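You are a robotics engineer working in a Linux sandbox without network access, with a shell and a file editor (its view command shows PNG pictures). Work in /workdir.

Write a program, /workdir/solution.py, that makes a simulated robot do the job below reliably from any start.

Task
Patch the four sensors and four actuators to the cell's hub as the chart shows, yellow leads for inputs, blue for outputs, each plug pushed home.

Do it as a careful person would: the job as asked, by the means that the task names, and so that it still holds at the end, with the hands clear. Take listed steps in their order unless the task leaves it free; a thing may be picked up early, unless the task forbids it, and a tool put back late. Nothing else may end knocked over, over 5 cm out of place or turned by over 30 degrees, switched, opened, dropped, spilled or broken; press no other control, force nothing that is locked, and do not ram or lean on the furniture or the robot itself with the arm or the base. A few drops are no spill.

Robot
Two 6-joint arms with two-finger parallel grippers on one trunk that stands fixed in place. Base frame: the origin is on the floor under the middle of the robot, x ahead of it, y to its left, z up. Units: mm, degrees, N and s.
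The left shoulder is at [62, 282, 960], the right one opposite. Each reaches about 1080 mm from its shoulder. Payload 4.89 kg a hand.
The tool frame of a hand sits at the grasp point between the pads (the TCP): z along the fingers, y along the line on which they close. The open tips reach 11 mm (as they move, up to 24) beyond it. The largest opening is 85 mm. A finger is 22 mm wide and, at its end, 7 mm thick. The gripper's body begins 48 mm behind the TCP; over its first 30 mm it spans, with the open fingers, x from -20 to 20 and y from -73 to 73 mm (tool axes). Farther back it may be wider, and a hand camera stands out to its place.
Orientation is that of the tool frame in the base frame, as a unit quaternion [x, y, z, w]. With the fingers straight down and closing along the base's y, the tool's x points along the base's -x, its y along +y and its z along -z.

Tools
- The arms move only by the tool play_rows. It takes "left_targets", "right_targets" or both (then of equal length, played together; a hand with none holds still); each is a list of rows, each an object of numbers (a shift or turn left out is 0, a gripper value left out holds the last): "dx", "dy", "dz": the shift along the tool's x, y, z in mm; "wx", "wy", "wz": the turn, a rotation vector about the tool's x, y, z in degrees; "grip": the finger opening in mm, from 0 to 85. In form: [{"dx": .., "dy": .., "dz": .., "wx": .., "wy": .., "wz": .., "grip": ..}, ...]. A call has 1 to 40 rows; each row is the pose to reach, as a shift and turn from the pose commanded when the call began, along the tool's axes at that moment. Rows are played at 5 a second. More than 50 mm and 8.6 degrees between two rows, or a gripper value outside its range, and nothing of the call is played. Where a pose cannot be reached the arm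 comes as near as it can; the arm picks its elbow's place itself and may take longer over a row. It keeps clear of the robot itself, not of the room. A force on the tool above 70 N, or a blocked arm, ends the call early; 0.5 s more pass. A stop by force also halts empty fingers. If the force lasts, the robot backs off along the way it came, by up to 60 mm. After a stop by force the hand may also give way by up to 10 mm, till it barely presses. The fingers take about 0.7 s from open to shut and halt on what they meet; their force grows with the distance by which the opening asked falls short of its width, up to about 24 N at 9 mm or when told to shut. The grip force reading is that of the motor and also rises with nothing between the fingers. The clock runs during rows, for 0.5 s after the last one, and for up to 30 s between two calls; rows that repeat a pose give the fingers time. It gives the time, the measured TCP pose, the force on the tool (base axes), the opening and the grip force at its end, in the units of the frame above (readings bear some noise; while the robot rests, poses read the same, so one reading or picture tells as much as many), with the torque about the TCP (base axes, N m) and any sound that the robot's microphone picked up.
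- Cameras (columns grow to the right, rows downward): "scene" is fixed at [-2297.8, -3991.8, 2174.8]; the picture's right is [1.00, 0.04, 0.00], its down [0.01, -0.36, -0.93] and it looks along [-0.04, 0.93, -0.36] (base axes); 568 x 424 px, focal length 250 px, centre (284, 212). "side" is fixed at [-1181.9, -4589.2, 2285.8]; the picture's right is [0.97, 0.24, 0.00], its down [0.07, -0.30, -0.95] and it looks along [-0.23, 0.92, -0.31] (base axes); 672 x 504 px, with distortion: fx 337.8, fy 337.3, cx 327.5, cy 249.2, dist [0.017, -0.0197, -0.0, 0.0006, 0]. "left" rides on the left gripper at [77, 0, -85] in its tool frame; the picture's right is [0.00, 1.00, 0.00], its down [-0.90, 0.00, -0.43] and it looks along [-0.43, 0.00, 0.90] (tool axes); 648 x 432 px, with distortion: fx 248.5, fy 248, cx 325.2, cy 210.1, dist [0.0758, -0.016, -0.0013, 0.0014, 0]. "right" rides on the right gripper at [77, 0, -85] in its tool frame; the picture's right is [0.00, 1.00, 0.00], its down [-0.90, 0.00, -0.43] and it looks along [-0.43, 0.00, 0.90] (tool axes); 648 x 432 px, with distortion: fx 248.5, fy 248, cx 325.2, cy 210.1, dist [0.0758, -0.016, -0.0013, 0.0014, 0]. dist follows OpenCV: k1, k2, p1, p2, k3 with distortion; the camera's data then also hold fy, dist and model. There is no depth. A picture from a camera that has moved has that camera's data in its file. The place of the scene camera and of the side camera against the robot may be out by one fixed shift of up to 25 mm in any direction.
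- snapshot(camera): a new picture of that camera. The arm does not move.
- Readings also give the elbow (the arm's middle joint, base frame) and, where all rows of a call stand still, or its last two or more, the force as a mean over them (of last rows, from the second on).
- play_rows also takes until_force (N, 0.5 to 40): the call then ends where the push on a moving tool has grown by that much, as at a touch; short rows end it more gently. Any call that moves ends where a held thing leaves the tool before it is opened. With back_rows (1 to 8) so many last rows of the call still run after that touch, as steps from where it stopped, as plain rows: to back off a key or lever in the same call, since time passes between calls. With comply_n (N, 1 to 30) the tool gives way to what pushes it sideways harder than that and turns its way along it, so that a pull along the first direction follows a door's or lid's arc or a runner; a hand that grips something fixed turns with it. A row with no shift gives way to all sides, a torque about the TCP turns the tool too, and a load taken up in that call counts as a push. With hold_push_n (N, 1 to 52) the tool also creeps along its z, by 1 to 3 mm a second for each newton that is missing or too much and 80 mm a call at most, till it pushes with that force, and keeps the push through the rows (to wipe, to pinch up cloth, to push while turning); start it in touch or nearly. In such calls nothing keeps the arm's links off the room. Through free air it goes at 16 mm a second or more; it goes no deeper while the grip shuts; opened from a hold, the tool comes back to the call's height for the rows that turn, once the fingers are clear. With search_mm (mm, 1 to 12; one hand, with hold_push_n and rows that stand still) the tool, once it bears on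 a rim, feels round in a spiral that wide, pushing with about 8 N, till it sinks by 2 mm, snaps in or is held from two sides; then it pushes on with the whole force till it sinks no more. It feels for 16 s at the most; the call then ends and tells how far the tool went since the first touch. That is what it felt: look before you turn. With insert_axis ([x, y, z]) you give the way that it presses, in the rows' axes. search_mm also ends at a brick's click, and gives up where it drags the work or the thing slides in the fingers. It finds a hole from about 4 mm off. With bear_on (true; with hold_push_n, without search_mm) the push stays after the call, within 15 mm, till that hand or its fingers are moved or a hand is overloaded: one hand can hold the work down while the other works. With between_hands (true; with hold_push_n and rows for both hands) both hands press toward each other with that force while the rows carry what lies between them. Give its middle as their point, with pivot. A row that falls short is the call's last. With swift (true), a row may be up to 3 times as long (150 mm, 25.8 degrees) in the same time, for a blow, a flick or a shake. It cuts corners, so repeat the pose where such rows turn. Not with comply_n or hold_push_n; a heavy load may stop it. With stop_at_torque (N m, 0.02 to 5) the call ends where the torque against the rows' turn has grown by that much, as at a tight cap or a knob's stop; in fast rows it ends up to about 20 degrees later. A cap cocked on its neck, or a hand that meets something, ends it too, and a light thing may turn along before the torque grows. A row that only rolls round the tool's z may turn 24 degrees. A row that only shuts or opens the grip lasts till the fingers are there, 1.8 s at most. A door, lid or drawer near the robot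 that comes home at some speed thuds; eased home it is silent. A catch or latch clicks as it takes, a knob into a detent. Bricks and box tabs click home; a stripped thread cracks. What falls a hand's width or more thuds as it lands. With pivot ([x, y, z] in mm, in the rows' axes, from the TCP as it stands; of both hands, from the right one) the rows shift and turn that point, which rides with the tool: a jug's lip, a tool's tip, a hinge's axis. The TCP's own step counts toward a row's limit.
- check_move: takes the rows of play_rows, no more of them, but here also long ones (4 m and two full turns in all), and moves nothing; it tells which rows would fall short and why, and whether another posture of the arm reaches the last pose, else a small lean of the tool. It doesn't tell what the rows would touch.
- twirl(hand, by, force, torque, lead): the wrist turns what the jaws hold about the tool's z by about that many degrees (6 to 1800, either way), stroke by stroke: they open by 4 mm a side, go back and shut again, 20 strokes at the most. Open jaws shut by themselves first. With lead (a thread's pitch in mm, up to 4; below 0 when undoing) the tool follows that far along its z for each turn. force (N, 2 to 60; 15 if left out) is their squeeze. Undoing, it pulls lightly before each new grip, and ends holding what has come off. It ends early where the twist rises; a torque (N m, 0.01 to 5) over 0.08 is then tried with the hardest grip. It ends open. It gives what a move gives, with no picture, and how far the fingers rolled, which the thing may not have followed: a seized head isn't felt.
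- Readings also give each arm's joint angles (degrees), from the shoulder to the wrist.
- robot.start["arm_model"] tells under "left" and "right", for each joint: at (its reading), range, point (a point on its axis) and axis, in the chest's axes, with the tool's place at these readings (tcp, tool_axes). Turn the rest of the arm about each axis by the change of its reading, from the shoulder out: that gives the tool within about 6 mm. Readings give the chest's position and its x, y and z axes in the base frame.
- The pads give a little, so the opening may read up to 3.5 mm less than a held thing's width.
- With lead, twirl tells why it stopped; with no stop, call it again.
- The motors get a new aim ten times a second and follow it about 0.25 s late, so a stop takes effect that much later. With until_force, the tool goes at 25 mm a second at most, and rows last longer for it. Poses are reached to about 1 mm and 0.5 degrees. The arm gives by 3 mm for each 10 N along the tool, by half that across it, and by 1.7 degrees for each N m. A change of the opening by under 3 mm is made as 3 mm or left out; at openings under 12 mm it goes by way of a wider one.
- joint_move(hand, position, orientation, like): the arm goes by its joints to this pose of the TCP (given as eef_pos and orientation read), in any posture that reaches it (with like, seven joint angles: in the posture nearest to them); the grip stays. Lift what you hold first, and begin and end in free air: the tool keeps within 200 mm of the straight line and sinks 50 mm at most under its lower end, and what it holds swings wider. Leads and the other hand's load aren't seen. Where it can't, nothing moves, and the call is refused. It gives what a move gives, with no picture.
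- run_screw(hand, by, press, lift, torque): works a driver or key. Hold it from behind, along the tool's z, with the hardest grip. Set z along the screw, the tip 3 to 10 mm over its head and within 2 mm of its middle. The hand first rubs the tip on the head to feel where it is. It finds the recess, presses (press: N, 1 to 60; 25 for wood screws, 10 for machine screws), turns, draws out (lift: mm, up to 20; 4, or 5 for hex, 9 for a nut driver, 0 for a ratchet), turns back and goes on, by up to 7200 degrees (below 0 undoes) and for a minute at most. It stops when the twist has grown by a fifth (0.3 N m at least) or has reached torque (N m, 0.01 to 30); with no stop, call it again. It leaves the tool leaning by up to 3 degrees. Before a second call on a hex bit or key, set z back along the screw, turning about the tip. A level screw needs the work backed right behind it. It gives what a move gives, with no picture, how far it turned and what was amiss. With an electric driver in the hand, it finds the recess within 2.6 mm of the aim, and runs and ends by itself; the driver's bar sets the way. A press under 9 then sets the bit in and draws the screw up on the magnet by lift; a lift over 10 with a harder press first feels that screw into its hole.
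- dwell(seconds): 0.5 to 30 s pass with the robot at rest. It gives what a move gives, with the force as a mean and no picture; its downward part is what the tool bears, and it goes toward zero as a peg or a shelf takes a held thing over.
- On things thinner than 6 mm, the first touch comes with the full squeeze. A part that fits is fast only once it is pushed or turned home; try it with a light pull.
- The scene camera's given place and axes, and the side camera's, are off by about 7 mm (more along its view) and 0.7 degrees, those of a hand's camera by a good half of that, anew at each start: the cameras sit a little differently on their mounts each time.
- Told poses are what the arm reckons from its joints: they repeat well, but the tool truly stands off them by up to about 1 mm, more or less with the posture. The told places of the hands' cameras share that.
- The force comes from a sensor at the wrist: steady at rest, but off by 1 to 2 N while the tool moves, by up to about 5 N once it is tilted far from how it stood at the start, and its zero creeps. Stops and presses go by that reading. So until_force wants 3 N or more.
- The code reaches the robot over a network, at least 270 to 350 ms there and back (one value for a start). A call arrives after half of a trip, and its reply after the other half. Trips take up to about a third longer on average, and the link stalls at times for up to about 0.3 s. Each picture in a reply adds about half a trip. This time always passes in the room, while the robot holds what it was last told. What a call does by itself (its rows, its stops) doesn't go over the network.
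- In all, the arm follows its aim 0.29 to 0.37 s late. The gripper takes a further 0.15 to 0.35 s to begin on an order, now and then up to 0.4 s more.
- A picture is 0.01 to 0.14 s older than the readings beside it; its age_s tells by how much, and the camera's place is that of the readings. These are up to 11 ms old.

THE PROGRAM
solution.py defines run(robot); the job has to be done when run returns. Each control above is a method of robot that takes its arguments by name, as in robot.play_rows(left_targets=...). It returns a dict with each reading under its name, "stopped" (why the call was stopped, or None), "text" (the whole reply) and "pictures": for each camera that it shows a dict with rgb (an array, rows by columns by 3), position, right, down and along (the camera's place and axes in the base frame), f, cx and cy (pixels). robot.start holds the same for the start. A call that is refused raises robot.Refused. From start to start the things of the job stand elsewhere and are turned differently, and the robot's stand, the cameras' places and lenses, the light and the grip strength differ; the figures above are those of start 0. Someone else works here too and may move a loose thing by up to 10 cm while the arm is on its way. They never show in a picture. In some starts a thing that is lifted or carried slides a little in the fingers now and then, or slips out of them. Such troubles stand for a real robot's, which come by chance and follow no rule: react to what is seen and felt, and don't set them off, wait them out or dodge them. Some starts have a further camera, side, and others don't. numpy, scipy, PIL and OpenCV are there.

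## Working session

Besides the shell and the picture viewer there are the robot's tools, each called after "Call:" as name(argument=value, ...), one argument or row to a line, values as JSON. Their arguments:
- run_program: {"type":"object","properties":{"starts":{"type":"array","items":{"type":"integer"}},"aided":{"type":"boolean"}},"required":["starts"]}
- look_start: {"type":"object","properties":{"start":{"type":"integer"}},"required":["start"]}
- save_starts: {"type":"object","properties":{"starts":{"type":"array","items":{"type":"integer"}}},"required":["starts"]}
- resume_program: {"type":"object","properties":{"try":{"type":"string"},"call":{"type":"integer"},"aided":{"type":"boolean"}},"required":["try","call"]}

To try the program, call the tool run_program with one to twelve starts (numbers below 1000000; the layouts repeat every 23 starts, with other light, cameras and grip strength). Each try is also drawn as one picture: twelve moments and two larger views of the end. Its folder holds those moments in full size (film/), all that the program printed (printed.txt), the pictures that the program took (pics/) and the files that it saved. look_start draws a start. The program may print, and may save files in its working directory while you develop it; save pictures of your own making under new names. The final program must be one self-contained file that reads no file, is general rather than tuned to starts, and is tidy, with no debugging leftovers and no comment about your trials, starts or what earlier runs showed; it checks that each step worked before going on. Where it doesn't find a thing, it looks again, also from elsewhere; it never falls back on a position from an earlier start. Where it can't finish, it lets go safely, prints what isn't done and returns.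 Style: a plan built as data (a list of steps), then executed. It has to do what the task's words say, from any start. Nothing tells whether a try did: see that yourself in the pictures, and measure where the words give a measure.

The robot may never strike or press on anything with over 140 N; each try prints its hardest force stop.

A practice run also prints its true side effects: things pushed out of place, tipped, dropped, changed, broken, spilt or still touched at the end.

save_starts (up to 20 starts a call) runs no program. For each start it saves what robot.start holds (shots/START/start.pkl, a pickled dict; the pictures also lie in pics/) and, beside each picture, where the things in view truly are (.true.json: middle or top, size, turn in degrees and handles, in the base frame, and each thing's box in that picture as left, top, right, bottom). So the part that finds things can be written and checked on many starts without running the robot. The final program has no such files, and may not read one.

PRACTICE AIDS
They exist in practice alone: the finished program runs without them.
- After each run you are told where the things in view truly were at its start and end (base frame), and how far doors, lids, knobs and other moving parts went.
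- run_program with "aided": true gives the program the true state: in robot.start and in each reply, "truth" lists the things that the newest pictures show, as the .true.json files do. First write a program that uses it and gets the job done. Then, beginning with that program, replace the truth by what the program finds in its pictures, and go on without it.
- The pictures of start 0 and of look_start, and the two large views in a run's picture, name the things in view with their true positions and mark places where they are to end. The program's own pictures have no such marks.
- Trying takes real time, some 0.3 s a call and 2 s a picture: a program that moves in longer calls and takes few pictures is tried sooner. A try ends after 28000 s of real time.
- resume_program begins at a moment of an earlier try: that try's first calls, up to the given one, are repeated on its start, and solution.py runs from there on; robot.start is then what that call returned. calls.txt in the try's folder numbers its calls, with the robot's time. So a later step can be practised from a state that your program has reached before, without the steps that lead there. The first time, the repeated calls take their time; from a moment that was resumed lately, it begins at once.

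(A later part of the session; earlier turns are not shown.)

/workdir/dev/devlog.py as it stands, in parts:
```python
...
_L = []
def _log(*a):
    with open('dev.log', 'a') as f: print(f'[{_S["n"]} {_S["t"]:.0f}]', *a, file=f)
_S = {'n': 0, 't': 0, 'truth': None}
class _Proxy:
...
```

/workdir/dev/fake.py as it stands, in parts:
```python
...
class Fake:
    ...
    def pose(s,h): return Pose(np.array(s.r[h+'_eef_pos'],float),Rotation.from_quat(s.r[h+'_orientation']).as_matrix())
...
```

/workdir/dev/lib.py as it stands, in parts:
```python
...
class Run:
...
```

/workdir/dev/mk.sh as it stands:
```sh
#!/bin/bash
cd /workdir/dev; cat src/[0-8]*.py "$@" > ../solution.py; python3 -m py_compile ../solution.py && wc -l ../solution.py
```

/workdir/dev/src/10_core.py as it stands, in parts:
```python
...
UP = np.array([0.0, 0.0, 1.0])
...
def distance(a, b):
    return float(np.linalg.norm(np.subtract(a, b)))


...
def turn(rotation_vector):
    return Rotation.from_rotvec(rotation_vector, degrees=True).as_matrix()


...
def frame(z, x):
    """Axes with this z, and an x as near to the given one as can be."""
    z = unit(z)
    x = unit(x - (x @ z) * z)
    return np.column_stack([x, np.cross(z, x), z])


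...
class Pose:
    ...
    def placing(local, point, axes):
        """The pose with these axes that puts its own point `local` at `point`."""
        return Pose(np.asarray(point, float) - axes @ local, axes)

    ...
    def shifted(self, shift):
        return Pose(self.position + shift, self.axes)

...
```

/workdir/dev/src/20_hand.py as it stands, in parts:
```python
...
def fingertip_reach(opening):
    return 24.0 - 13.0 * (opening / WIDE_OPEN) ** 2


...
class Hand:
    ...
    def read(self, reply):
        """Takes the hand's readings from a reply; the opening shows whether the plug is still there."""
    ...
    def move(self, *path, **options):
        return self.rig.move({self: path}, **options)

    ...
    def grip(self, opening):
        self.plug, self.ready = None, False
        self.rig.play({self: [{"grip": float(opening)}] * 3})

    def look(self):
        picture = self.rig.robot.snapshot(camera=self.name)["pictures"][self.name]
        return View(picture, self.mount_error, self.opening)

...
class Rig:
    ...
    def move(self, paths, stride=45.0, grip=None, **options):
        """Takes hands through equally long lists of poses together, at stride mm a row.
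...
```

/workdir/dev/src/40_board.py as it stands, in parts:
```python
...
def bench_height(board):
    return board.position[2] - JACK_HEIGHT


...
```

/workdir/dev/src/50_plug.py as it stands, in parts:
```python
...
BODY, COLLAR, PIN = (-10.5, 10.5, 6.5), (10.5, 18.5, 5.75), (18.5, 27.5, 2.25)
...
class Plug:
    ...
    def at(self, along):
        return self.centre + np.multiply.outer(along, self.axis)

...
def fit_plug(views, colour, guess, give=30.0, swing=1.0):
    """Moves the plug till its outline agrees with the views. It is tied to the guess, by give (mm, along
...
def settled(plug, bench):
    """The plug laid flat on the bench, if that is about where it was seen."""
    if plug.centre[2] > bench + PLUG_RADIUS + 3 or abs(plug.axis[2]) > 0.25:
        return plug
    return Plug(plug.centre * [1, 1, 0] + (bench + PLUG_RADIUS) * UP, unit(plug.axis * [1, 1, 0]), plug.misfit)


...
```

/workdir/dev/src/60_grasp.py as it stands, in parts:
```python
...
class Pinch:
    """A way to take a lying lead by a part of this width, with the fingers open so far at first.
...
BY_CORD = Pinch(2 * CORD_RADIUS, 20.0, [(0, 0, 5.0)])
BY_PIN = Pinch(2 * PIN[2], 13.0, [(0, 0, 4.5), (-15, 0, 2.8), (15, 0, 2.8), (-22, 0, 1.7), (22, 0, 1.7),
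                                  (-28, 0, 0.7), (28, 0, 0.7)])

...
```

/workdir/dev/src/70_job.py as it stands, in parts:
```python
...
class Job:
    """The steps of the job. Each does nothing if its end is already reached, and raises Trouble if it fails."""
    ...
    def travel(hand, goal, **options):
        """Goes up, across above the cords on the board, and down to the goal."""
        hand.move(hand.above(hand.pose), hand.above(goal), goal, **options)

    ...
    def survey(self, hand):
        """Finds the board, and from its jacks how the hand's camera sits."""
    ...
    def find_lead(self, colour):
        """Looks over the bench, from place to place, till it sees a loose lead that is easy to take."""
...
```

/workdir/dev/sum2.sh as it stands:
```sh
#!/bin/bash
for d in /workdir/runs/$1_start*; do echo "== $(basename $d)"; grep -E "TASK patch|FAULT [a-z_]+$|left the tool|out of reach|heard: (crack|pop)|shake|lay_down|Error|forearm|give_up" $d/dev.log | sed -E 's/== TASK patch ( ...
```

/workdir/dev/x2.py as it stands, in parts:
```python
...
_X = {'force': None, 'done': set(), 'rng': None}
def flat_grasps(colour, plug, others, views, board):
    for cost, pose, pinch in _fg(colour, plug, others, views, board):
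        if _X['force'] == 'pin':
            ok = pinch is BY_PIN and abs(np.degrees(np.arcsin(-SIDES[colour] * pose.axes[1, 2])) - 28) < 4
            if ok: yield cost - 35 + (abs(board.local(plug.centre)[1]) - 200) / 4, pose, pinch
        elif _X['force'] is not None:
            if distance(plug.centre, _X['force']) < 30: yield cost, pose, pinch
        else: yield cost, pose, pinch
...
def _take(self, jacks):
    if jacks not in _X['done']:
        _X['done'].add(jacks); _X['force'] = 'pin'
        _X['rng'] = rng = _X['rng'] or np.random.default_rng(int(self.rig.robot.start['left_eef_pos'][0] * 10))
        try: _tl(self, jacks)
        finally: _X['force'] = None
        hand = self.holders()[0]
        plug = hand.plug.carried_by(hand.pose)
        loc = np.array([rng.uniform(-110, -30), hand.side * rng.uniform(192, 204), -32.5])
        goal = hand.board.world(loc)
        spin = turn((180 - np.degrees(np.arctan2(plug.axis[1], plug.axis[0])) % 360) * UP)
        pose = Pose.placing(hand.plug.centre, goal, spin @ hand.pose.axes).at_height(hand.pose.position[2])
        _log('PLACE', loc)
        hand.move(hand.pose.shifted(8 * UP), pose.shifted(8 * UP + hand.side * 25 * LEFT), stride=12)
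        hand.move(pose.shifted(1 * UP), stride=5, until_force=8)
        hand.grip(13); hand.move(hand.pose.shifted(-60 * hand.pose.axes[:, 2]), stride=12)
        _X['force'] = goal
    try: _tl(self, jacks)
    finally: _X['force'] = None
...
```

Call:
run_program(
  starts=[117,119,122,130],
)

```text
start 117: the program ran to its end; ended at 1173 s after 579 calls; force stops 0; side effects: none; picture: runs/024_start117/film.png
truly, at the start (base frame, mm): yellow lead middle [825.0, 235.0, 743.0]; yellow plug middle [668.0, 236.0, 746.0], turned -90.0 degrees; yellow plug middle [982.0, 236.0, 746.0], turned -90.0 degrees; yellow lead middle [791.0, 275.0, 743.0]; yellow plug middle [634.0, 274.0, 746.0], turned -89.0 degrees; yellow plug middle [947.0, 278.0, 746.0], turned -89.0 degrees; yellow lead middle [835.0, 313.0, 743.0]; yellow plug middle [678.0, 317.0, 746.0], turned -91.0 degrees; yellow plug middle [992.0, 311.0, 746.0], turned -91.0 degrees; yellow lead middle [812.0, 399.0, 743.0]; yellow plug middle [661.0, 358.0, 746.0], turned -74.0 degrees; yellow plug middle [963.0, 442.0, 746.0], turned -74.0 degrees; blue lead middle [895.0, -198.0, 743.0]; blue plug middle [739.0, -215.0, 746.0], turned -84.0 degrees; blue plug middle [1049.0, -170.0, 746.0], turned -74.0 degrees; blue lead middle [825.0, -227.0, 743.0]
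truly, at the end (base frame, mm): yellow lead middle [802.0, 86.0, 837.0]; yellow plug middle [728.0, 114.0, 791.0], turned 178.0 degrees; yellow plug middle [802.0, 30.0, 791.0], turned 124.0 degrees; yellow lead middle [916.0, 73.0, 863.0]; yellow plug middle [923.0, 114.0, 792.0], turned -170.0 degrees; yellow plug middle [854.0, 30.0, 791.0], turned 130.0 degrees; yellow lead middle [879.0, 86.0, 810.0]; yellow plug middle [794.0, 114.0, 791.0], turned 167.0 degrees; yellow plug middle [906.0, 30.0, 791.0], turned 152.0 degrees; yellow lead middle [827.0, 61.0, 859.0]; yellow plug middle [859.0, 114.0, 791.0], turned 169.0 degrees; yellow plug middle [750.0, 30.0, 791.0], turned 147.0 degrees; blue lead middle [804.0, -57.0, 861.0]; blue plug middle [794.0, -95.0, 791.0], turned -41.0 degrees; blue plug middle [750.0, -10.0, 791.0], turned 75.0 degrees; blue lead middle [921.0, -63.0, 840.0]
truly, parts that move: brown spares box lid flap turns from 90 (shut) to 0 (open) degrees: 0 at the start, 0 to 0 on the way, 0 at the end; brown spares box right lid wing turns from 90 (shut) to 0 (open) degrees: 0 at the start, 0 to 0 on the way, 0 at the end; brown spares box lid turns from 90 (shut) to 0 (open) degrees: 0 at the start, 0 to 0 on the way, 0 at the end; brown spares box left lid wing turns from 90 (shut) to 0 (open) degrees: 0 at the start, 0 to 0 on the way, 0 at the end; brown spares box back wall turns from 90 (shut) to 0 (open) degrees: -0 at the start, -0 to -0 on the way, -0 at the end; brown spares box right back ear turns from 90 (shut) to 0 (open) degrees: 0 at the start, 0 to 0 on the way, 0 at the end; brown spares box left back ear turns from 90 (shut) to 0 (open) degrees: 0 at the start, 0 to 0 on the way, 0 at the end
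All eight leads are patched.
seated 16 t 1173.2 troubles 8

start 119: the program ran to its end; ended at 500 s after 251 calls; force stops 0; side effects: none; picture: runs/024_start119/film.png
truly, at the start (base frame, mm): yellow lead middle [794.0, 236.0, 743.0]; yellow plug middle [637.0, 240.0, 746.0], turned -91.0 degrees; yellow plug middle [951.0, 233.0, 746.0], turned -91.0 degrees; yellow lead middle [810.0, 278.0, 743.0]; yellow plug middle [653.0, 279.0, 746.0], turned -90.0 degrees; yellow plug middle [967.0, 279.0, 746.0], turned -90.0 degrees; yellow lead middle [784.0, 316.0, 743.0]; yellow plug middle [628.0, 323.0, 746.0], turned -92.0 degrees; yellow plug middle [941.0, 311.0, 746.0], turned -92.0 degrees; yellow lead middle [899.0, 396.0, 743.0]; yellow plug middle [743.0, 408.0, 746.0], turned -94.0 degrees; yellow plug middle [1056.0, 386.0, 746.0], turned -94.0 degrees; blue lead middle [817.0, -220.0, 743.0]; blue plug middle [661.0, -220.0, 746.0], turned -90.0 degrees; blue plug middle [974.0, -221.0, 746.0], turned -90.0 degrees; blue lead middle [829.0, -262.0, 743.0]
truly, at the end (base frame, mm): yellow lead middle [917.0, 63.0, 858.0]; yellow plug middle [924.0, 114.0, 791.0], turned -180.0 degrees; yellow plug middle [853.0, 30.0, 791.0], turned 128.0 degrees; yellow lead middle [810.0, 277.0, 743.0]; yellow plug middle [967.0, 278.0, 747.0], turned -91.0 degrees; yellow lead middle [881.0, 90.0, 832.0]; yellow plug middle [794.0, 114.0, 791.0], turned 158.0 degrees; yellow plug middle [906.0, 30.0, 791.0], turned 150.0 degrees; blue lead middle [934.0, -222.0, 743.0]; blue plug middle [780.0, -193.0, 747.0], turned -96.0 degrees; blue plug middle [1082.0, -271.0, 747.0], turned -112.0 degrees; blue lead middle [920.0,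 -65.0, 842.0]; blue plug middle [858.0, -94.0, 791.0], turned 17.0 degrees; blue plug middle [906.0, -10.0, 791.0], turned 31.0 degrees; blue lead middle [878.0, -325.0, 745.0]; blue plug middle [721.0, -322.0, 746.0], turned -87.0 degrees
truly, parts that move: brown spares box lid flap turns from 90 (shut) to 0 (open) degrees: 0 at the start, 0 to 0 on the way, 0 at the end; brown spares box lid turns from 90 (shut) to 0 (open) degrees: 0 at the start, 0 to 0 on the way, 0 at the end; brown spares box left lid wing turns from 90 (shut) to 0 (open) degrees: 0 at the start, 0 to 0 on the way, 0 at the end; brown spares box right lid wing turns from 90 (shut) to 0 (open) degrees: 0 at the start, 0 to 0 on the way, 0 at the end; brown spares box back wall turns from 90 (shut) to 0 (open) degrees: -0 at the start, -0 to -0 on the way, -0 at the end; brown spares box right back ear turns from 90 (shut) to 0 (open) degrees: 0 at the start, 0 to 0 on the way, 0 at the end
olution.py", line 1559, in flat_grasps
    if _X['force'] == 'pin':
       ^^^^^^^^^^^^^^^^^^^^
ValueError: The truth value of an array with more than one element is ambiguous. Use a.any() or a.all()

seated 6 t 499.3 troubles 3

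start 122: the program ran to its end; ended at 1240 s after 625 calls; force stops 0; side effects: none; picture: runs/024_start122/film.png
truly, at the start (base frame, mm): yellow lead middle [809.0, 179.0, 743.0]; yellow plug middle [652.0, 180.0, 746.0], turned -90.0 degrees; yellow plug middle [966.0, 179.0, 746.0], turned -90.0 degrees; yellow lead middle [810.0, 228.0, 743.0]; yellow plug middle [653.0, 229.0, 746.0], turned -90.0 degrees; yellow plug middle [967.0, 229.0, 746.0], turned -90.0 degrees; yellow lead middle [793.0, 264.0, 743.0]; yellow plug middle [636.0, 261.0, 746.0], turned -89.0 degrees; yellow plug middle [949.0, 269.0, 746.0], turned -89.0 degrees; yellow lead middle [799.0, 317.0, 743.0]; yellow plug middle [643.0, 306.0, 746.0], turned -85.0 degrees; yellow plug middle [955.0, 331.0, 746.0], turned -85.0 degrees; blue lead middle [894.0, -301.0, 743.0]; blue plug middle [739.0, -275.0, 746.0], turned -100.0 degrees; blue plug middle [1048.0, -329.0, 746.0], turned -100.0 degrees; blue lead middle [785.0, -314.0, 743.0]
truly, at the end (base frame, mm): yellow lead middle [805.0, 35.0, 833.0]; yellow plug middle [729.0, 64.0, 791.0], turned -162.0 degrees; yellow plug middle [802.0, -20.0, 791.0], turned 106.0 degrees; yellow lead middle [878.0, 35.0, 809.0]; yellow plug middle [794.0, 63.0, 791.0], turned 165.0 degrees; yellow plug middle [906.0, -20.0, 791.0], turned 151.0 degrees; yellow lead middle [917.0, 25.0, 863.0]; yellow plug middle [924.0, 64.0, 791.0], turned 172.0 degrees; yellow plug middle [854.0, -20.0, 791.0], turned 153.0 degrees; yellow lead middle [832.0, 11.0, 851.0]; yellow plug middle [750.0, -20.0, 791.0], turned 54.0 degrees; yellow plug middle [859.0, 63.0, 791.0], turned -98.0 degrees; blue lead middle [806.0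, -104.0, 860.0]; blue plug middle [793.0, -144.0, 791.0], turned -44.0 degrees; blue plug middle [750.0, -60.0, 791.0], turned 77.0 degrees; blue lead middle [819.0, -121.0, 833.0]
truly, parts that move: brown spares box lid flap turns from 90 (shut) to 0 (open) degrees: 0 at the start, 0 to 0 on the way, 0 at the end; brown spares box lid turns from 90 (shut) to 0 (open) degrees: 0 at the start, 0 to 0 on the way, 0 at the end; brown spares box right lid wing turns from 90 (shut) to 0 (open) degrees: 0 at the start, 0 to 0 on the way, 0 at the end; brown spares box left lid wing turns from 90 (shut) to 0 (open) degrees: 0 at the start, 0 to 0 on the way, 0 at the end; brown spares box back wall turns from 90 (shut) to 0 (open) degrees: -0 at the start, -0 to -0 on the way, -0 at the end; brown spares box right back ear turns from 90 (shut) to 0 (open) degrees: 0 at the start, 0 to 0 on the way, 0 at the end; brown spares box left back ear turns from 90 (shut) to 0 (open) degrees: 0 at the start, 0 to 0 on the way, 0 at the end
All eight leads are patched.
seated 16 t 1239.4 troubles 8

start 130: the program ran to its end; ended at 490 s after 251 calls; force stops 0; side effects: none; picture: runs/024_start130/film.png
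truly, at the start (base frame, mm): yellow lead middle [828.0, 241.0, 743.0]; yellow plug middle [671.0, 236.0, 746.0], turned -88.0 degrees; yellow plug middle [984.0, 247.0, 746.0], turned -88.0 degrees; yellow lead middle [804.0, 277.0, 743.0]; yellow plug middle [647.0, 274.0, 746.0], turned -89.0 degrees; yellow plug middle [961.0, 281.0, 746.0], turned -89.0 degrees; yellow lead middle [837.0, 313.0, 743.0]; yellow plug middle [680.0, 316.0, 746.0], turned -91.0 degrees; yellow plug middle [994.0, 312.0, 746.0], turned -91.0 degrees; yellow lead middle [850.0, 345.0, 743.0]; yellow plug middle [693.0, 348.0, 746.0], turned -90.0 degrees; yellow plug middle [1007.0, 345.0, 746.0], turned -91.0 degrees; blue lead middle [801.0, -211.0, 743.0]; blue plug middle [645.0, -197.0, 746.0], turned -95.0 degrees; blue plug middle [957.0, -227.0, 746.0], turned -96.0 degrees; blue lead middle [810.0, -259.0, 743.0]
truly, at the end (base frame, mm): yellow lead middle [868.0, 258.0, 743.0]; yellow plug middle [1024.0, 276.0, 747.0], turned -85.0 degrees; yellow plug middle [959.0, 281.0, 747.0], turned -89.0 degrees; yellow lead middle [881.0, 93.0, 821.0]; yellow plug middle [794.0, 114.0, 791.0], turned 174.0 degrees; yellow plug middle [906.0, 30.0, 791.0], turned 152.0 degrees; yellow lead middle [916.0, 65.0, 861.0]; yellow plug middle [923.0, 114.0, 791.0], turned 164.0 degrees; yellow plug middle [854.0, 30.0, 791.0], turned 148.0 degrees; blue lead middle [897.0, -222.0, 743.0]; blue plug middle [742.0, -195.0, 746.0], turned -98.0 degrees; blue plug middle [1050.0, -255.0, 747.0], turned -101.0 degrees; blue lead middle [920.0, -66.0, 842.0]; blue plug middle [858.0, -94.0, 791.0], turned 17.0 degrees; blue plug middle [906.0, -10.0, 791.0], turned 32.0 degrees; blue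 lead middle [795.0, -302.0, 743.0]
truly, parts that move: brown spares box lid flap turns from 90 (shut) to 0 (open) degrees: 0 at the start, 0 to 0 on the way, 0 at the end; brown spares box lid turns from 90 (shut) to 0 (open) degrees: 0 at the start, 0 to 0 on the way, 0 at the end; brown spares box right lid wing turns from 90 (shut) to 0 (open) degrees: 0 at the start, 0 to 0 on the way, 0 at the end; brown spares box left lid wing turns from 90 (shut) to 0 (open) degrees: 0 at the start, 0 to 0 on the way, 0 at the end; brown spares box right back ear turns from 90 (shut) to 0 (open) degrees: 0 at the start, 0 to 0 on the way, 0 at the end; brown spares box back wall turns from 90 (shut) to 0 (open) degrees: -0 at the start, -0 to -0 on the way, -0 at the end
olution.py", line 1559, in flat_grasps
    if _X['force'] == 'pin':
       ^^^^^^^^^^^^^^^^^^^^
ValueError: The truth value of an array with more than one element is ambiguous. Use a.any() or a.all()

seated 6 t 489.9 troubles 3
```

```bash
cd /workdir/dev; grep -E "== TASK .* False" ../runs/024*/dev.log | sed -E 's/.*024_//; s/== TASK patch //; s/False [^:]*: //' | cut -c1-150 | awk '{$1="";$2="";print}' | sed -E 's/.* to (IN|OUT) [0-9]//' | sort | uniq -c; grep -E "\-> find_lead|PLACE|until_force|False" ../runs/024_start130/dev.log | grep -v PRESS| sed -E 's/stopped in row.*got//' | cut -c1-190 | head -24; python3 - <<'E'
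from lib import *
R=Run('024_start117')
for l in R.L[29:48]:
    r=l[3]
    if l[1]!='snapshot': print(l[0],{k:v for k,v in l[2].items() if 'targets' not in k},[v[-1].get('grip') for k,v in l[2].items() if 'targets' in k],r['left_eef_pos'],r['left_grip_width'],r['left_grip_force'],r['left_contact_force'])
E
```

```text
     22  the fingers didn't get the lead
[33 55]   -> find_lead cost 10 (left,P[677.  236.8 746.3][-100.   -3.    0.]m0.10,Pose[645.1 246.7 766.9]r2,[ 0.  -0.5 -0.9],4.50)
[41 74] == TASK patch DOOR SWITCH to IN 1 False patch DOOR SWITCH to IN 1: the fingers didn't get the lead
[45 79]   -> find_lead cost 6 (left,P[685.4 316.1 746.3][-100.    1.    0.]m0.10,Pose[685.4 316.1 765.3]r-0,[ 0.  0. -1.],13.00)
[101 192]   -> find_lead cost 4 (right,P[ 650.8 -197.7  746.1][-99.  11.  -0.]m0.08,Pose[ 618.3 -205.3  766.7]r-6,[ 0.   0.5 -0.9],4.50)
[109 210] == TASK patch BUZZER to OUT 1 False patch BUZZER to OUT 1: the fingers didn't get the lead
[113 215]   -> find_lead cost 5 (right,P[ 658.4 -259.5  746.1][-100.    1.   -0.]m0.08,Pose[ 658.4 -259.5  765.1]r-0,[ 0.  0. -1.],13.00)
[169 327]   -> find_lead cost 11 (left,P[694.4 239.6 746.3][-100.   -7.    0.]m0.10,Pose[662.2 248.3 766.9]r4,[ 0.  -0.5 -0.9],4.50)
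[177 345] == TASK patch LIGHT BARRIER to IN 2 False patch LIGHT BARRIER to IN 2: the fingers didn't get the lead
[181 350]   -> find_lead cost 6 (left,P[699.  347.8 746.3][-100.   -2.    0.]m0.10,Pose[699.  347.8 765.3]r1,[ 0.  0. -1.],13.00)
[237 462]   -> find_lead cost 19 (right,P[ 650.6 -191.1  746.1][-100.    9.   -0.]m0.08,Pose[ 618.3 -199.3  766.7]r-5,[ 0.   0.5 -0.9],4.50)
[243 476] PLACE [ -78.7 -202.4  -32.5]
30 {} [85.0] [759.3, 263.0, 954.8] 85.0 0.0 [-0.6, 0.0, 1.2]
32 {} [None] [758.6, 315.9, 954.1] 85.0 0.1 [0.1, -0.8, 0.0]
34 {} [50.0] [644.0, 273.5, 816.4] 50.3 0.0 [0.8, -0.5, 1.1]
36 {} [13.0] [644.0, 273.9, 816.3] 13.3 0.1 [0.6, -0.6, 1.2]
37 {} [None] [644.0, 248.2, 789.4] 13.3 0.0 [1.0, 0.2, 0.4]
38 {'until_force': 8} [None] [643.9, 248.2, 767.5] 13.3 0.1 [0.1, 0.3, 1.5]
39 {} [0.0] [643.8, 247.9, 768.6] 0.0 29.3 [0.8, 0.1, 0.7]
40 {} [13.0] [643.9, 247.9, 768.9] 12.9 0.1 [0.9, 0.1, 0.6]
41 {} [None] [643.6, 247.8, 829.6] 12.9 0.0 [0.8, 0.4, 0.5]
42 {} [85.0] [759.5, 263.3, 954.7] 85.0 0.0 [-0.8, -0.8, 0.3]
44 {} [None] [758.7, 315.6, 954.0] 85.0 0.1 [0.2, -1.1, 0.4]
46 {} [50.0] [685.6, 317.7, 822.0] 50.3 0.1 [-0.3, -0.6, 0.3]
48 {} [20.0] [685.4, 317.8, 821.7] 20.3 0.1 [-0.9, -0.5, 0.5]
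```

```bash
cd /workdir/dev; cat > x3.py <<'E'
def _experiment(robot):
    job = Job(robot); hand = job.rig.left; job.survey(hand)
    pick = job.find_lead('yellow'); plug = pick.plug; bench = bench_height(hand.board)
    job.travel(hand, pick.grasp.shifted(55 * UP), grip=50)
    for lean, bite, along in [(0, 4.5, 13), (0, 3, 13), (0, 1.5, 13), (15, 2.8, 13), (15, 4, 13), (22, 1.7, 13), (22, 3, 13), (22, 4, 13), (28, .7, 13), (28, 2, 13), (28, 3.5, 13), (28, .7, 12), (28, 2, 12), (34, 2, 12)]:
        v = hand.look()
        t = min((t for t in _S['truth'] if 'plug' in t['name']), key=lambda t: distance(t['centre'], plug.centre))
        plug = settled(fit_plug([v], 'yellow', plug, give=np.array([30, 30, 0.1]), swing=np.array([1, 1, 0.005])), bench)
        a = plug.axis
        for s in (1, -1):
            axes = turn(s * lean * a) @ frame(-UP, a)
            if axes[1, 2] <= 1e-6: break
        g = Pose.placing(np.array([0, 0, fingertip_reach(0) - bite]), plug.at(PIN[0] + along), axes)
        hand.move(g.shifted(22 * UP), stride=12, grip=13)
        ok = hand.move(g, stride=6, until_force=8); d = hand.pose.position - g.position; f = _L[-1][3]['left_contact_force']
        hand.look()
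        hand.grip(0); f2 = _L[-1][3]['left_contact_force']
        hand.look()
        _log('PIN', lean, bite, along, ok, d, np.array(f), '->', hand.opening, hand.pose.position - g.position, np.array(f2), 'err', plug.at(4.5) - t['centre'], t.get('tilt'))
        hand.grip(13)
        hand.move(hand.pose.shifted(30 * UP), Pose.placing(np.array([0, 0, 75]), plug.centre, frame(-UP, a)), grip=13); hand.grip(50)
def run(robot):
    try: _experiment(_Proxy(robot))
    except Exception: print(_tb.format_exc()[-200:]); _log(_tb.format_exc())
    j = _S['job']
    _pk.dump((_L, {h.name: h.mount_error for h in j.rig.hands}, {h.name: h.board and (h.board.position, h.board.axes) for h in j.rig.hands}), open('log.pkl', 'wb'))
E
./mk.sh devlog.py x3.py
```

```text
1580 ../solution.py
```

Call:
run_program(
  starts=[130],
  aided=true,
)

```text
start 130: the program ran to its end; ended at 214 s after 144 calls; force stops 0; side effects: none; picture: runs/025_start130/film.png
truly, at the start (base frame, mm): yellow lead middle [828.0, 241.0, 743.0]; yellow plug middle [671.0, 236.0, 746.0], turned -88.0 degrees; yellow plug middle [984.0, 247.0, 746.0], turned -88.0 degrees; yellow lead middle [804.0, 277.0, 743.0]; yellow plug middle [647.0, 274.0, 746.0], turned -89.0 degrees; yellow plug middle [961.0, 281.0, 746.0], turned -89.0 degrees; yellow lead middle [837.0, 313.0, 743.0]; yellow plug middle [680.0, 316.0, 746.0], turned -91.0 degrees; yellow plug middle [994.0, 312.0, 746.0], turned -91.0 degrees; yellow lead middle [850.0, 345.0, 743.0]; yellow plug middle [693.0, 348.0, 746.0], turned -90.0 degrees; yellow plug middle [1007.0, 345.0, 746.0], turned -91.0 degrees; blue lead middle [801.0, -211.0, 743.0]; blue plug middle [645.0, -197.0, 746.0], turned -95.0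 degrees; blue plug middle [957.0, -227.0, 746.0], turned -96.0 degrees; blue lead middle [810.0, -259.0, 743.0]
truly, at the end (base frame, mm): yellow lead middle [828.0, 241.0, 743.0]; yellow plug middle [671.0, 236.0, 746.0], turned -88.0 degrees; yellow lead middle [818.0, 290.0, 743.0]; yellow plug middle [975.0, 294.0, 747.0], turned -88.0 degrees; yellow lead middle [837.0, 313.0, 743.0]; yellow plug middle [994.0, 312.0, 746.0], turned -91.0 degrees; yellow lead middle [850.0, 345.0, 743.0]; yellow plug middle [693.0, 348.0, 746.0], turned -90.0 degrees; yellow plug middle [1007.0, 345.0, 746.0], turned -91.0 degrees; blue lead middle [801.0, -211.0, 743.0]; blue plug middle [645.0, -197.0, 746.0], turned -95.0 degrees; blue plug middle [957.0, -227.0, 746.0], turned -96.0 degrees; blue lead middle [810.0, -259.0, 743.0]; blue plug middle [653.0, -260.0, 746.0], turned -90.0 degrees; blue plug middle [967.0, -260.0, 746.0], turned -90.0 degrees; blue lead middle [795.0, -302.0, 743.0]
```

```bash
cd /workdir/dev; grep -E "PIN|Error" ../runs/025*/dev.log | cut -c1-200
```

```text
[24 36] PIN 0 4.5 13 True [-0.   0.6 -0.3] [ 0.4 -0.1  0.1] -> 5.0 [ 0.1  0.5 -0.2] [-0.2 -0.2  0.3] err [1.4 0.6 0.4] 90
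[33 48] PIN 0 3 13 True [-0.1  0.1  0.4] [0.1 0.3 0.1] -> 0.0 [-0.   0.1  0.5] [0.2 0.2 0.2] err [-21.   -1.4   0.4] 90
[42 61] PIN 0 1.5 13 True [0.5 0.2 0.1] [-0.2 -0.2  0.1] -> 5.8 [ 0.4  0.3 -0. ] [0.1 0.  0.3] err [ 1.8 -0.   0.4] 90
[51 73] PIN 15 2.8 13 True [0.1 0.1 0.5] [ 0.3 -1.  -0.3] -> 5.8 [0.  0.1 0.4] [ 0.2 -1.1 -0.2] err [1.6 0.4 0.4] 90
[60 86] PIN 15 4 13 True [ 0.1 -0.   0.8] [-0.1 -0.3  1.5] -> 5.8 [-0.  -0.   0.3] [ 0.1 -0.4  1.3] err [ 1.2 -0.3  0.4] 90
[69 99] PIN 22 1.7 13 True [-0.  -0.3 -0. ] [ 0.  -0.6 -0.1] -> 5.8 [-0.  -0.3 -0. ] [ 0.3 -0.4 -0.7] err [ 1.4 -0.3  0.4] 90
[78 113] PIN 22 3 13 False [0.1 0.3 1.3] [-0.1 -0.8  0.4] -> 5.8 [0.1 0.3 1.3] [-0.4 -0.7 -0.1] err [1.5 0.4 0.4] 90
[87 126] PIN 22 4 13 False [0.  0.5 2. ] [ 0.4 -1.5  0.3] -> 5.8 [-0.1  0.6  2. ] [ 0.2 -0.8 -0.5] err [1.4 0.7 0.4] 90
[96 139] PIN 28 0.7 13 True [0.6 0.4 0.5] [ 0.2 -0.9 -0.6] -> 0.0 [ 0.3 -0.   2.3] [-0.2 -0.6  4.2] err [1.7 0.1 0.4] 90
[105 153] PIN 28 2 13 True [-0.1  0.8  1.4] [-0.8 -0.7  2.5] -> 5.8 [-0.2  0.7 -0.5] [-0.1 -0.7  1.1] err [ 1.2  0.6 -0.6] 90
[114 166] PIN 28 3.5 13 False [-0.1 -0.2  2.6] [ 0.2 -1.3  0.8] -> 0.0 [-0.   0.3  4.6] [-0.4 -0.7  4.1] err [0.8 0.7 0.4] 90
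[123 180] PIN 28 0.7 12 True [-0.4 -0.2  0.2] [ 0.3 -0.8 -0.6] -> 0.0 [-0.1  0.7  2.3] [-0.8 -0.5  4.8] err [ 0.6 -0.1  0.4] 90
[132 194] PIN 28 2 12 True [0.2 0.1 1.3] [-0.9 -0.7  3. ] -> 5.8 [ 0.  -0.1  0.2] [ 0.1 -0.8  0.3] err [0.8 0.7 0.4] 90
[141 208] PIN 34 2 12 False [0.3 0.  2.3] [ 0.9 -1.2 -0.1] -> 0.0 [0.4 0.5 3.5] [ 0.1 -0.9  1.9] err [1.1 0.2 0.4] 90
```

```bash
cd /workdir/dev; python3 - <<'E'
def sub(p, a, b):
    s=open(p).read(); assert s.count(a)==1, (p,a,s.count(a)); open(p,'w').write(s.replace(a,b))
sub('src/60_grasp.py','''BY_PIN = Pinch(2 * PIN[2], 13.0, [(0, 0, 4.5), (-15, 0, 2.8), (15, 0, 2.8), (-22, 0, 1.7), (22, 0, 1.7),
                                  (-28, 0, 0.7), (28, 0, 0.7)])''','''BY_PIN = Pinch(5.5, 13.0, [(0, 0, 4.5), (-15, 0, 3.4), (15, 0, 3.4), (-22, 0, 2.4), (22, 0, 2.4),
                           (-28, 0, 1.8), (28, 0, 1.8)])''')
sub('x2.py',"if _X['force'] == 'pin':","if isinstance(_X['force'], str):")
sub('x2.py',"- 28) < 4","- 22) < 3")
sub('x2.py',"rng.uniform(192, 204)","rng.uniform(194, 204)")
E
./mk.sh devlog.py x2.py
```

```text
1585 ../solution.py
```

Call:
run_program(
  starts=[117,119,122,130],
)

```text
start 117: the program ran to its end; ended at 2624 s after 1457 calls; force stops 0; side effects: none; picture: runs/026_start117/film.png
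truly, at the start (base frame, mm): yellow lead middle [825.0, 235.0, 743.0]; yellow plug middle [668.0, 236.0, 746.0], turned -90.0 degrees; yellow plug middle [982.0, 236.0, 746.0], turned -90.0 degrees; yellow lead middle [791.0, 275.0, 743.0]; yellow plug middle [634.0, 274.0, 746.0], turned -89.0 degrees; yellow plug middle [947.0, 278.0, 746.0], turned -89.0 degrees; yellow lead middle [835.0, 313.0, 743.0]; yellow plug middle [678.0, 317.0, 746.0], turned -91.0 degrees; yellow plug middle [992.0, 311.0, 746.0], turned -91.0 degrees; yellow lead middle [812.0, 399.0, 743.0]; yellow plug middle [661.0, 358.0, 746.0], turned -74.0 degrees; yellow plug middle [963.0, 442.0, 746.0], turned -74.0 degrees; blue lead middle [895.0, -198.0, 743.0]; blue plug middle [739.0, -215.0, 746.0], turned -84.0 degrees; blue plug middle [1049.0, -170.0, 746.0], turned -74.0 degrees; blue lead middle [825.0, -227.0, 743.0]
truly, at the end (base frame, mm): yellow lead middle [830.0, 67.0, 856.0]; yellow plug middle [750.0, 30.0, 791.0], turned 101.0 degrees; yellow plug middle [859.0, 114.0, 791.0], turned -122.0 degrees; yellow lead middle [878.0, 86.0, 810.0]; yellow plug middle [793.0, 114.0, 791.0], turned 172.0 degrees; yellow plug middle [906.0, 29.0, 791.0], turned 152.0 degrees; yellow lead middle [794.0, 84.0, 855.0]; yellow plug middle [729.0, 114.0, 791.0], turned 121.0 degrees; yellow plug middle [802.0, 30.0, 791.0], turned -134.0 degrees; yellow lead middle [917.0, 64.0, 859.0]; yellow plug middle [923.0, 114.0, 791.0], turned 160.0 degrees; yellow plug middle [854.0, 30.0, 791.0], turned 148.0 degrees; blue lead middle [900.0, -182.0, 743.0]; blue plug middle [743.0, -182.0, 746.0], turned -92.0 degrees; blue plug middle [1055.0, -161.0, 747.0], turned -78.0 degrees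; blue lead middle [921.0, -63.0, 840.0]
truly, parts that move: brown spares box lid flap turns from 90 (shut) to 0 (open) degrees: 0 at the start, 0 to 0 on the way, 0 at the end; brown spares box lid turns from 90 (shut) to 0 (open) degrees: 0 at the start, 0 to 0 on the way, 0 at the end; brown spares box right lid wing turns from 90 (shut) to 0 (open) degrees: 0 at the start, 0 to 0 on the way, 0 at the end; brown spares box left lid wing turns from 90 (shut) to 0 (open) degrees: 0 at the start, 0 to 0 on the way, 0 at the end; brown spares box back wall turns from 90 (shut) to 0 (open) degrees: -0 at the start, -0 to -0 on the way, -0 at the end; brown spares box right back ear turns from 90 (shut) to 0 (open) degrees: 0 at the start, 0 to 0 on the way, 0 at the end; brown spares box left back ear turns from 90 (shut) to 0 (open) degrees: 0 at the start, 0 to 0 on the way, 0 at the end
tion.py", line 1543, in take_steps
    if _S['tr'] > 20 or _S['t'] > 2600: raise RuntimeError('too long')
                                        ^^^^^^^^^^^^^^^^^^^^^^^^^^^^^^
RuntimeError: too long

seated 14 t 2623.7 troubles 20

start 119: the program ran to its end; ended at 1437 s after 715 calls; force stops 0; side effects: none; picture: runs/026_start119/film.png
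truly, at the start (base frame, mm): yellow lead middle [794.0, 236.0, 743.0]; yellow plug middle [637.0, 240.0, 746.0], turned -91.0 degrees; yellow plug middle [951.0, 233.0, 746.0], turned -91.0 degrees; yellow lead middle [810.0, 278.0, 743.0]; yellow plug middle [653.0, 279.0, 746.0], turned -90.0 degrees; yellow plug middle [967.0, 279.0, 746.0], turned -90.0 degrees; yellow lead middle [784.0, 316.0, 743.0]; yellow plug middle [628.0, 323.0, 746.0], turned -92.0 degrees; yellow plug middle [941.0, 311.0, 746.0], turned -92.0 degrees; yellow lead middle [899.0, 396.0, 743.0]; yellow plug middle [743.0, 408.0, 746.0], turned -94.0 degrees; yellow plug middle [1056.0, 386.0, 746.0], turned -94.0 degrees; blue lead middle [817.0, -220.0, 743.0]; blue plug middle [661.0, -220.0, 746.0], turned -90.0 degrees; blue plug middle [974.0, -221.0, 746.0], turned -90.0 degrees; blue lead middle [829.0, -262.0, 743.0]
truly, at the end (base frame, mm): yellow lead middle [876.0, 89.0, 831.0]; yellow plug middle [794.0, 114.0, 791.0], turned -165.0 degrees; yellow plug middle [906.0, 29.0, 791.0], turned 154.0 degrees; yellow lead middle [825.0, 70.0, 862.0]; yellow plug middle [749.0, 30.0, 792.0], turned -10.0 degrees; yellow plug middle [858.0, 113.0, 791.0], turned -14.0 degrees; yellow lead middle [917.0, 71.0, 863.0]; yellow plug middle [923.0, 114.0, 791.0], turned 170.0 degrees; yellow plug middle [853.0, 30.0, 791.0], turned 154.0 degrees; yellow lead middle [799.0, 87.0, 846.0]; yellow plug middle [728.0, 114.0, 791.0], turned 161.0 degrees; yellow plug middle [802.0, 30.0, 791.0], turned 148.0 degrees; blue lead middle [928.0, -64.0, 831.0]; blue plug middle [859.0, -94.0, 791.0], turned -12.0 degrees; blue plug middle [906.0, -10.0, 791.0], turned 40.0 degrees; blue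 lead middle [810.0, -52.0, 843.0]
truly, parts that move: brown spares box lid flap turns from 90 (shut) to 0 (open) degrees: 0 at the start, 0 to 0 on the way, 0 at the end; brown spares box lid turns from 90 (shut) to 0 (open) degrees: 0 at the start, 0 to 0 on the way, 0 at the end; brown spares box left lid wing turns from 90 (shut) to 0 (open) degrees: 0 at the start, 0 to 0 on the way, 0 at the end; brown spares box right lid wing turns from 90 (shut) to 0 (open) degrees: 0 at the start, 0 to 0 on the way, 0 at the end; brown spares box back wall turns from 90 (shut) to 0 (open) degrees: -0 at the start, -0 to -0 on the way, -0 at the end; brown spares box right back ear turns from 90 (shut) to 0 (open) degrees: 0 at the start, 0 to 0 on the way, 0 at the end; brown spares box left back ear turns from 90 (shut) to 0 (open) degrees: 0 at the start, 0 to 0 on the way, 0 at the end
All eight leads are patched.
seated 16 t 1436.8 troubles 7

start 122: the program ran to its end; ended at 1286 s after 626 calls; force stops 0; side effects: none; picture: runs/026_start122/film.png
truly, at the start (base frame, mm): yellow lead middle [809.0, 179.0, 743.0]; yellow plug middle [652.0, 180.0, 746.0], turned -90.0 degrees; yellow plug middle [966.0, 179.0, 746.0], turned -90.0 degrees; yellow lead middle [810.0, 228.0, 743.0]; yellow plug middle [653.0, 229.0, 746.0], turned -90.0 degrees; yellow plug middle [967.0, 229.0, 746.0], turned -90.0 degrees; yellow lead middle [793.0, 264.0, 743.0]; yellow plug middle [636.0, 261.0, 746.0], turned -89.0 degrees; yellow plug middle [949.0, 269.0, 746.0], turned -89.0 degrees; yellow lead middle [799.0, 317.0, 743.0]; yellow plug middle [643.0, 306.0, 746.0], turned -85.0 degrees; yellow plug middle [955.0, 331.0, 746.0], turned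 -85.0 degrees; blue lead middle [894.0, -301.0, 743.0]; blue plug middle [739.0, -275.0, 746.0], turned -100.0 degrees; blue plug middle [1048.0, -329.0, 746.0], turned -100.0 degrees; blue lead middle [785.0, -314.0, 743.0]
truly, at the end (base frame, mm): yellow lead middle [883.0, 36.0, 817.0]; yellow plug middle [794.0, 64.0, 791.0], turned 174.0 degrees; yellow plug middle [906.0, -21.0, 791.0], turned 132.0 degrees; yellow lead middle [926.0, 17.0, 847.0]; yellow plug middle [924.0, 63.0, 791.0], turned -81.0 degrees; yellow plug middle [854.0, -20.0, 791.0], turned 42.0 degrees; yellow lead middle [806.0, 42.0, 833.0]; yellow plug middle [729.0, 63.0, 791.0], turned -166.0 degrees; yellow plug middle [802.0, -20.0, 791.0], turned 138.0 degrees; yellow lead middle [828.0, 9.0, 859.0]; yellow plug middle [859.0, 63.0, 791.0], turned 173.0 degrees; yellow plug middle [750.0, -20.0, 791.0], turned 136.0 degrees; blue lead middle [923.0, -111.0, 807.0]; blue plug middle [859.0, -144.0, 791.0], turned -13.0 degrees; blue plug middle [906.0, -60.0, 791.0], turned 45.0 degrees; blue lead middle [819.0, -120.0, 833.0]
truly, parts that move: brown spares box lid flap turns from 90 (shut) to 0 (open) degrees: 0 at the start, 0 to 0 on the way, 0 at the end; brown spares box lid turns from 90 (shut) to 0 (open) degrees: 0 at the start, 0 to 0 on the way, 0 at the end; brown spares box right lid wing turns from 90 (shut) to 0 (open) degrees: 0 at the start, 0 to 0 on the way, 0 at the end; brown spares box left lid wing turns from 90 (shut) to 0 (open) degrees: 0 at the start, 0 to 0 on the way, 0 at the end; brown spares box back wall turns from 90 (shut) to 0 (open) degrees: -0 at the start, -0 to -0 on the way, -0 at the end; brown spares box right back ear turns from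 90 (shut) to 0 (open) degrees: 0 at the start, 0 to 0 on the way, 0 at the end; brown spares box left back ear turns from 90 (shut) to 0 (open) degrees: 0 at the start, 0 to 0 on the way, 0 at the end
All eight leads are patched.
seated 16 t 1285.3 troubles 2

start 130: the program ran to its end; ended at 2276 s after 1260 calls; force stops 0; side effects: none; picture: runs/026_start130/film.png
truly, at the start (base frame, mm): yellow lead middle [828.0, 241.0, 743.0]; yellow plug middle [671.0, 236.0, 746.0], turned -88.0 degrees; yellow plug middle [984.0, 247.0, 746.0], turned -88.0 degrees; yellow lead middle [804.0, 277.0, 743.0]; yellow plug middle [647.0, 274.0, 746.0], turned -89.0 degrees; yellow plug middle [961.0, 281.0, 746.0], turned -89.0 degrees; yellow lead middle [837.0, 313.0, 743.0]; yellow plug middle [680.0, 316.0, 746.0], turned -91.0 degrees; yellow plug middle [994.0, 312.0, 746.0], turned -91.0 degrees; yellow lead middle [850.0, 345.0, 743.0]; yellow plug middle [693.0, 348.0, 746.0], turned -90.0 degrees; yellow plug middle [1007.0, 345.0, 746.0], turned -91.0 degrees; blue lead middle [801.0, -211.0, 743.0]; blue plug middle [645.0, -197.0, 746.0], turned -95.0 degrees; blue plug middle [957.0, -227.0, 746.0], turned -96.0 degrees; blue lead middle [810.0, -259.0, 743.0]
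truly, at the end (base frame, mm): yellow lead middle [880.0, 90.0, 828.0]; yellow plug middle [793.0, 114.0, 791.0], turned 173.0 degrees; yellow plug middle [906.0, 30.0, 791.0], turned 147.0 degrees; yellow lead middle [920.0, 260.0, 743.0]; yellow plug middle [774.0, 204.0, 746.0], turned -78.0 degrees; yellow plug middle [1052.0, 343.0, 746.0], turned -53.0 degrees; yellow lead middle [805.0, 77.0, 835.0]; yellow plug middle [729.0, 114.0, 791.0], turned 11.0 degrees; yellow plug middle [803.0, 30.0, 792.0], turned -123.0 degrees; yellow lead middle [917.0, 64.0, 860.0]; yellow plug middle [924.0, 113.0, 791.0], turned 163.0 degrees; yellow plug middle [854.0, 30.0, 791.0], turned 151.0 degrees; blue lead middle [923.0, -61.0, 808.0]; blue plug middle [859.0, -94.0, 791.0], turned -15.0 degrees; blue plug middle [906.0, -10.0, 791.0], turned 48.0 degrees; blue lead middle [821.0, -70.0, 831.0]
truly, parts that move: brown spares box lid flap turns from 90 (shut) to 0 (open) degrees: 0 at the start, 0 to 0 on the way, 0 at the end; brown spares box lid turns from 90 (shut) to 0 (open) degrees: 0 at the start, 0 to 0 on the way, 0 at the end; brown spares box right lid wing turns from 90 (shut) to 0 (open) degrees: 0 at the start, 0 to 0 on the way, 0 at the end; brown spares box left lid wing turns from 90 (shut) to 0 (open) degrees: 0 at the start, 0 to 0 on the way, 0 at the end; brown spares box right back ear turns from 90 (shut) to 0 (open) degrees: 0 at the start, 0 to 0 on the way, 0 at the end; brown spares box back wall turns from 90 (shut) to 0 (open) degrees: -0 at the start, -0 to -0 on the way, -0 at the end; brown spares box left back ear turns from 90 (shut) to 0 (open) degrees: 0 at the start, 0 to 0 on the way, 0 at the end
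Not done: no plug is home in PROXIMITY, IN 4.
seated 14 t 2276.2 troubles 15
```

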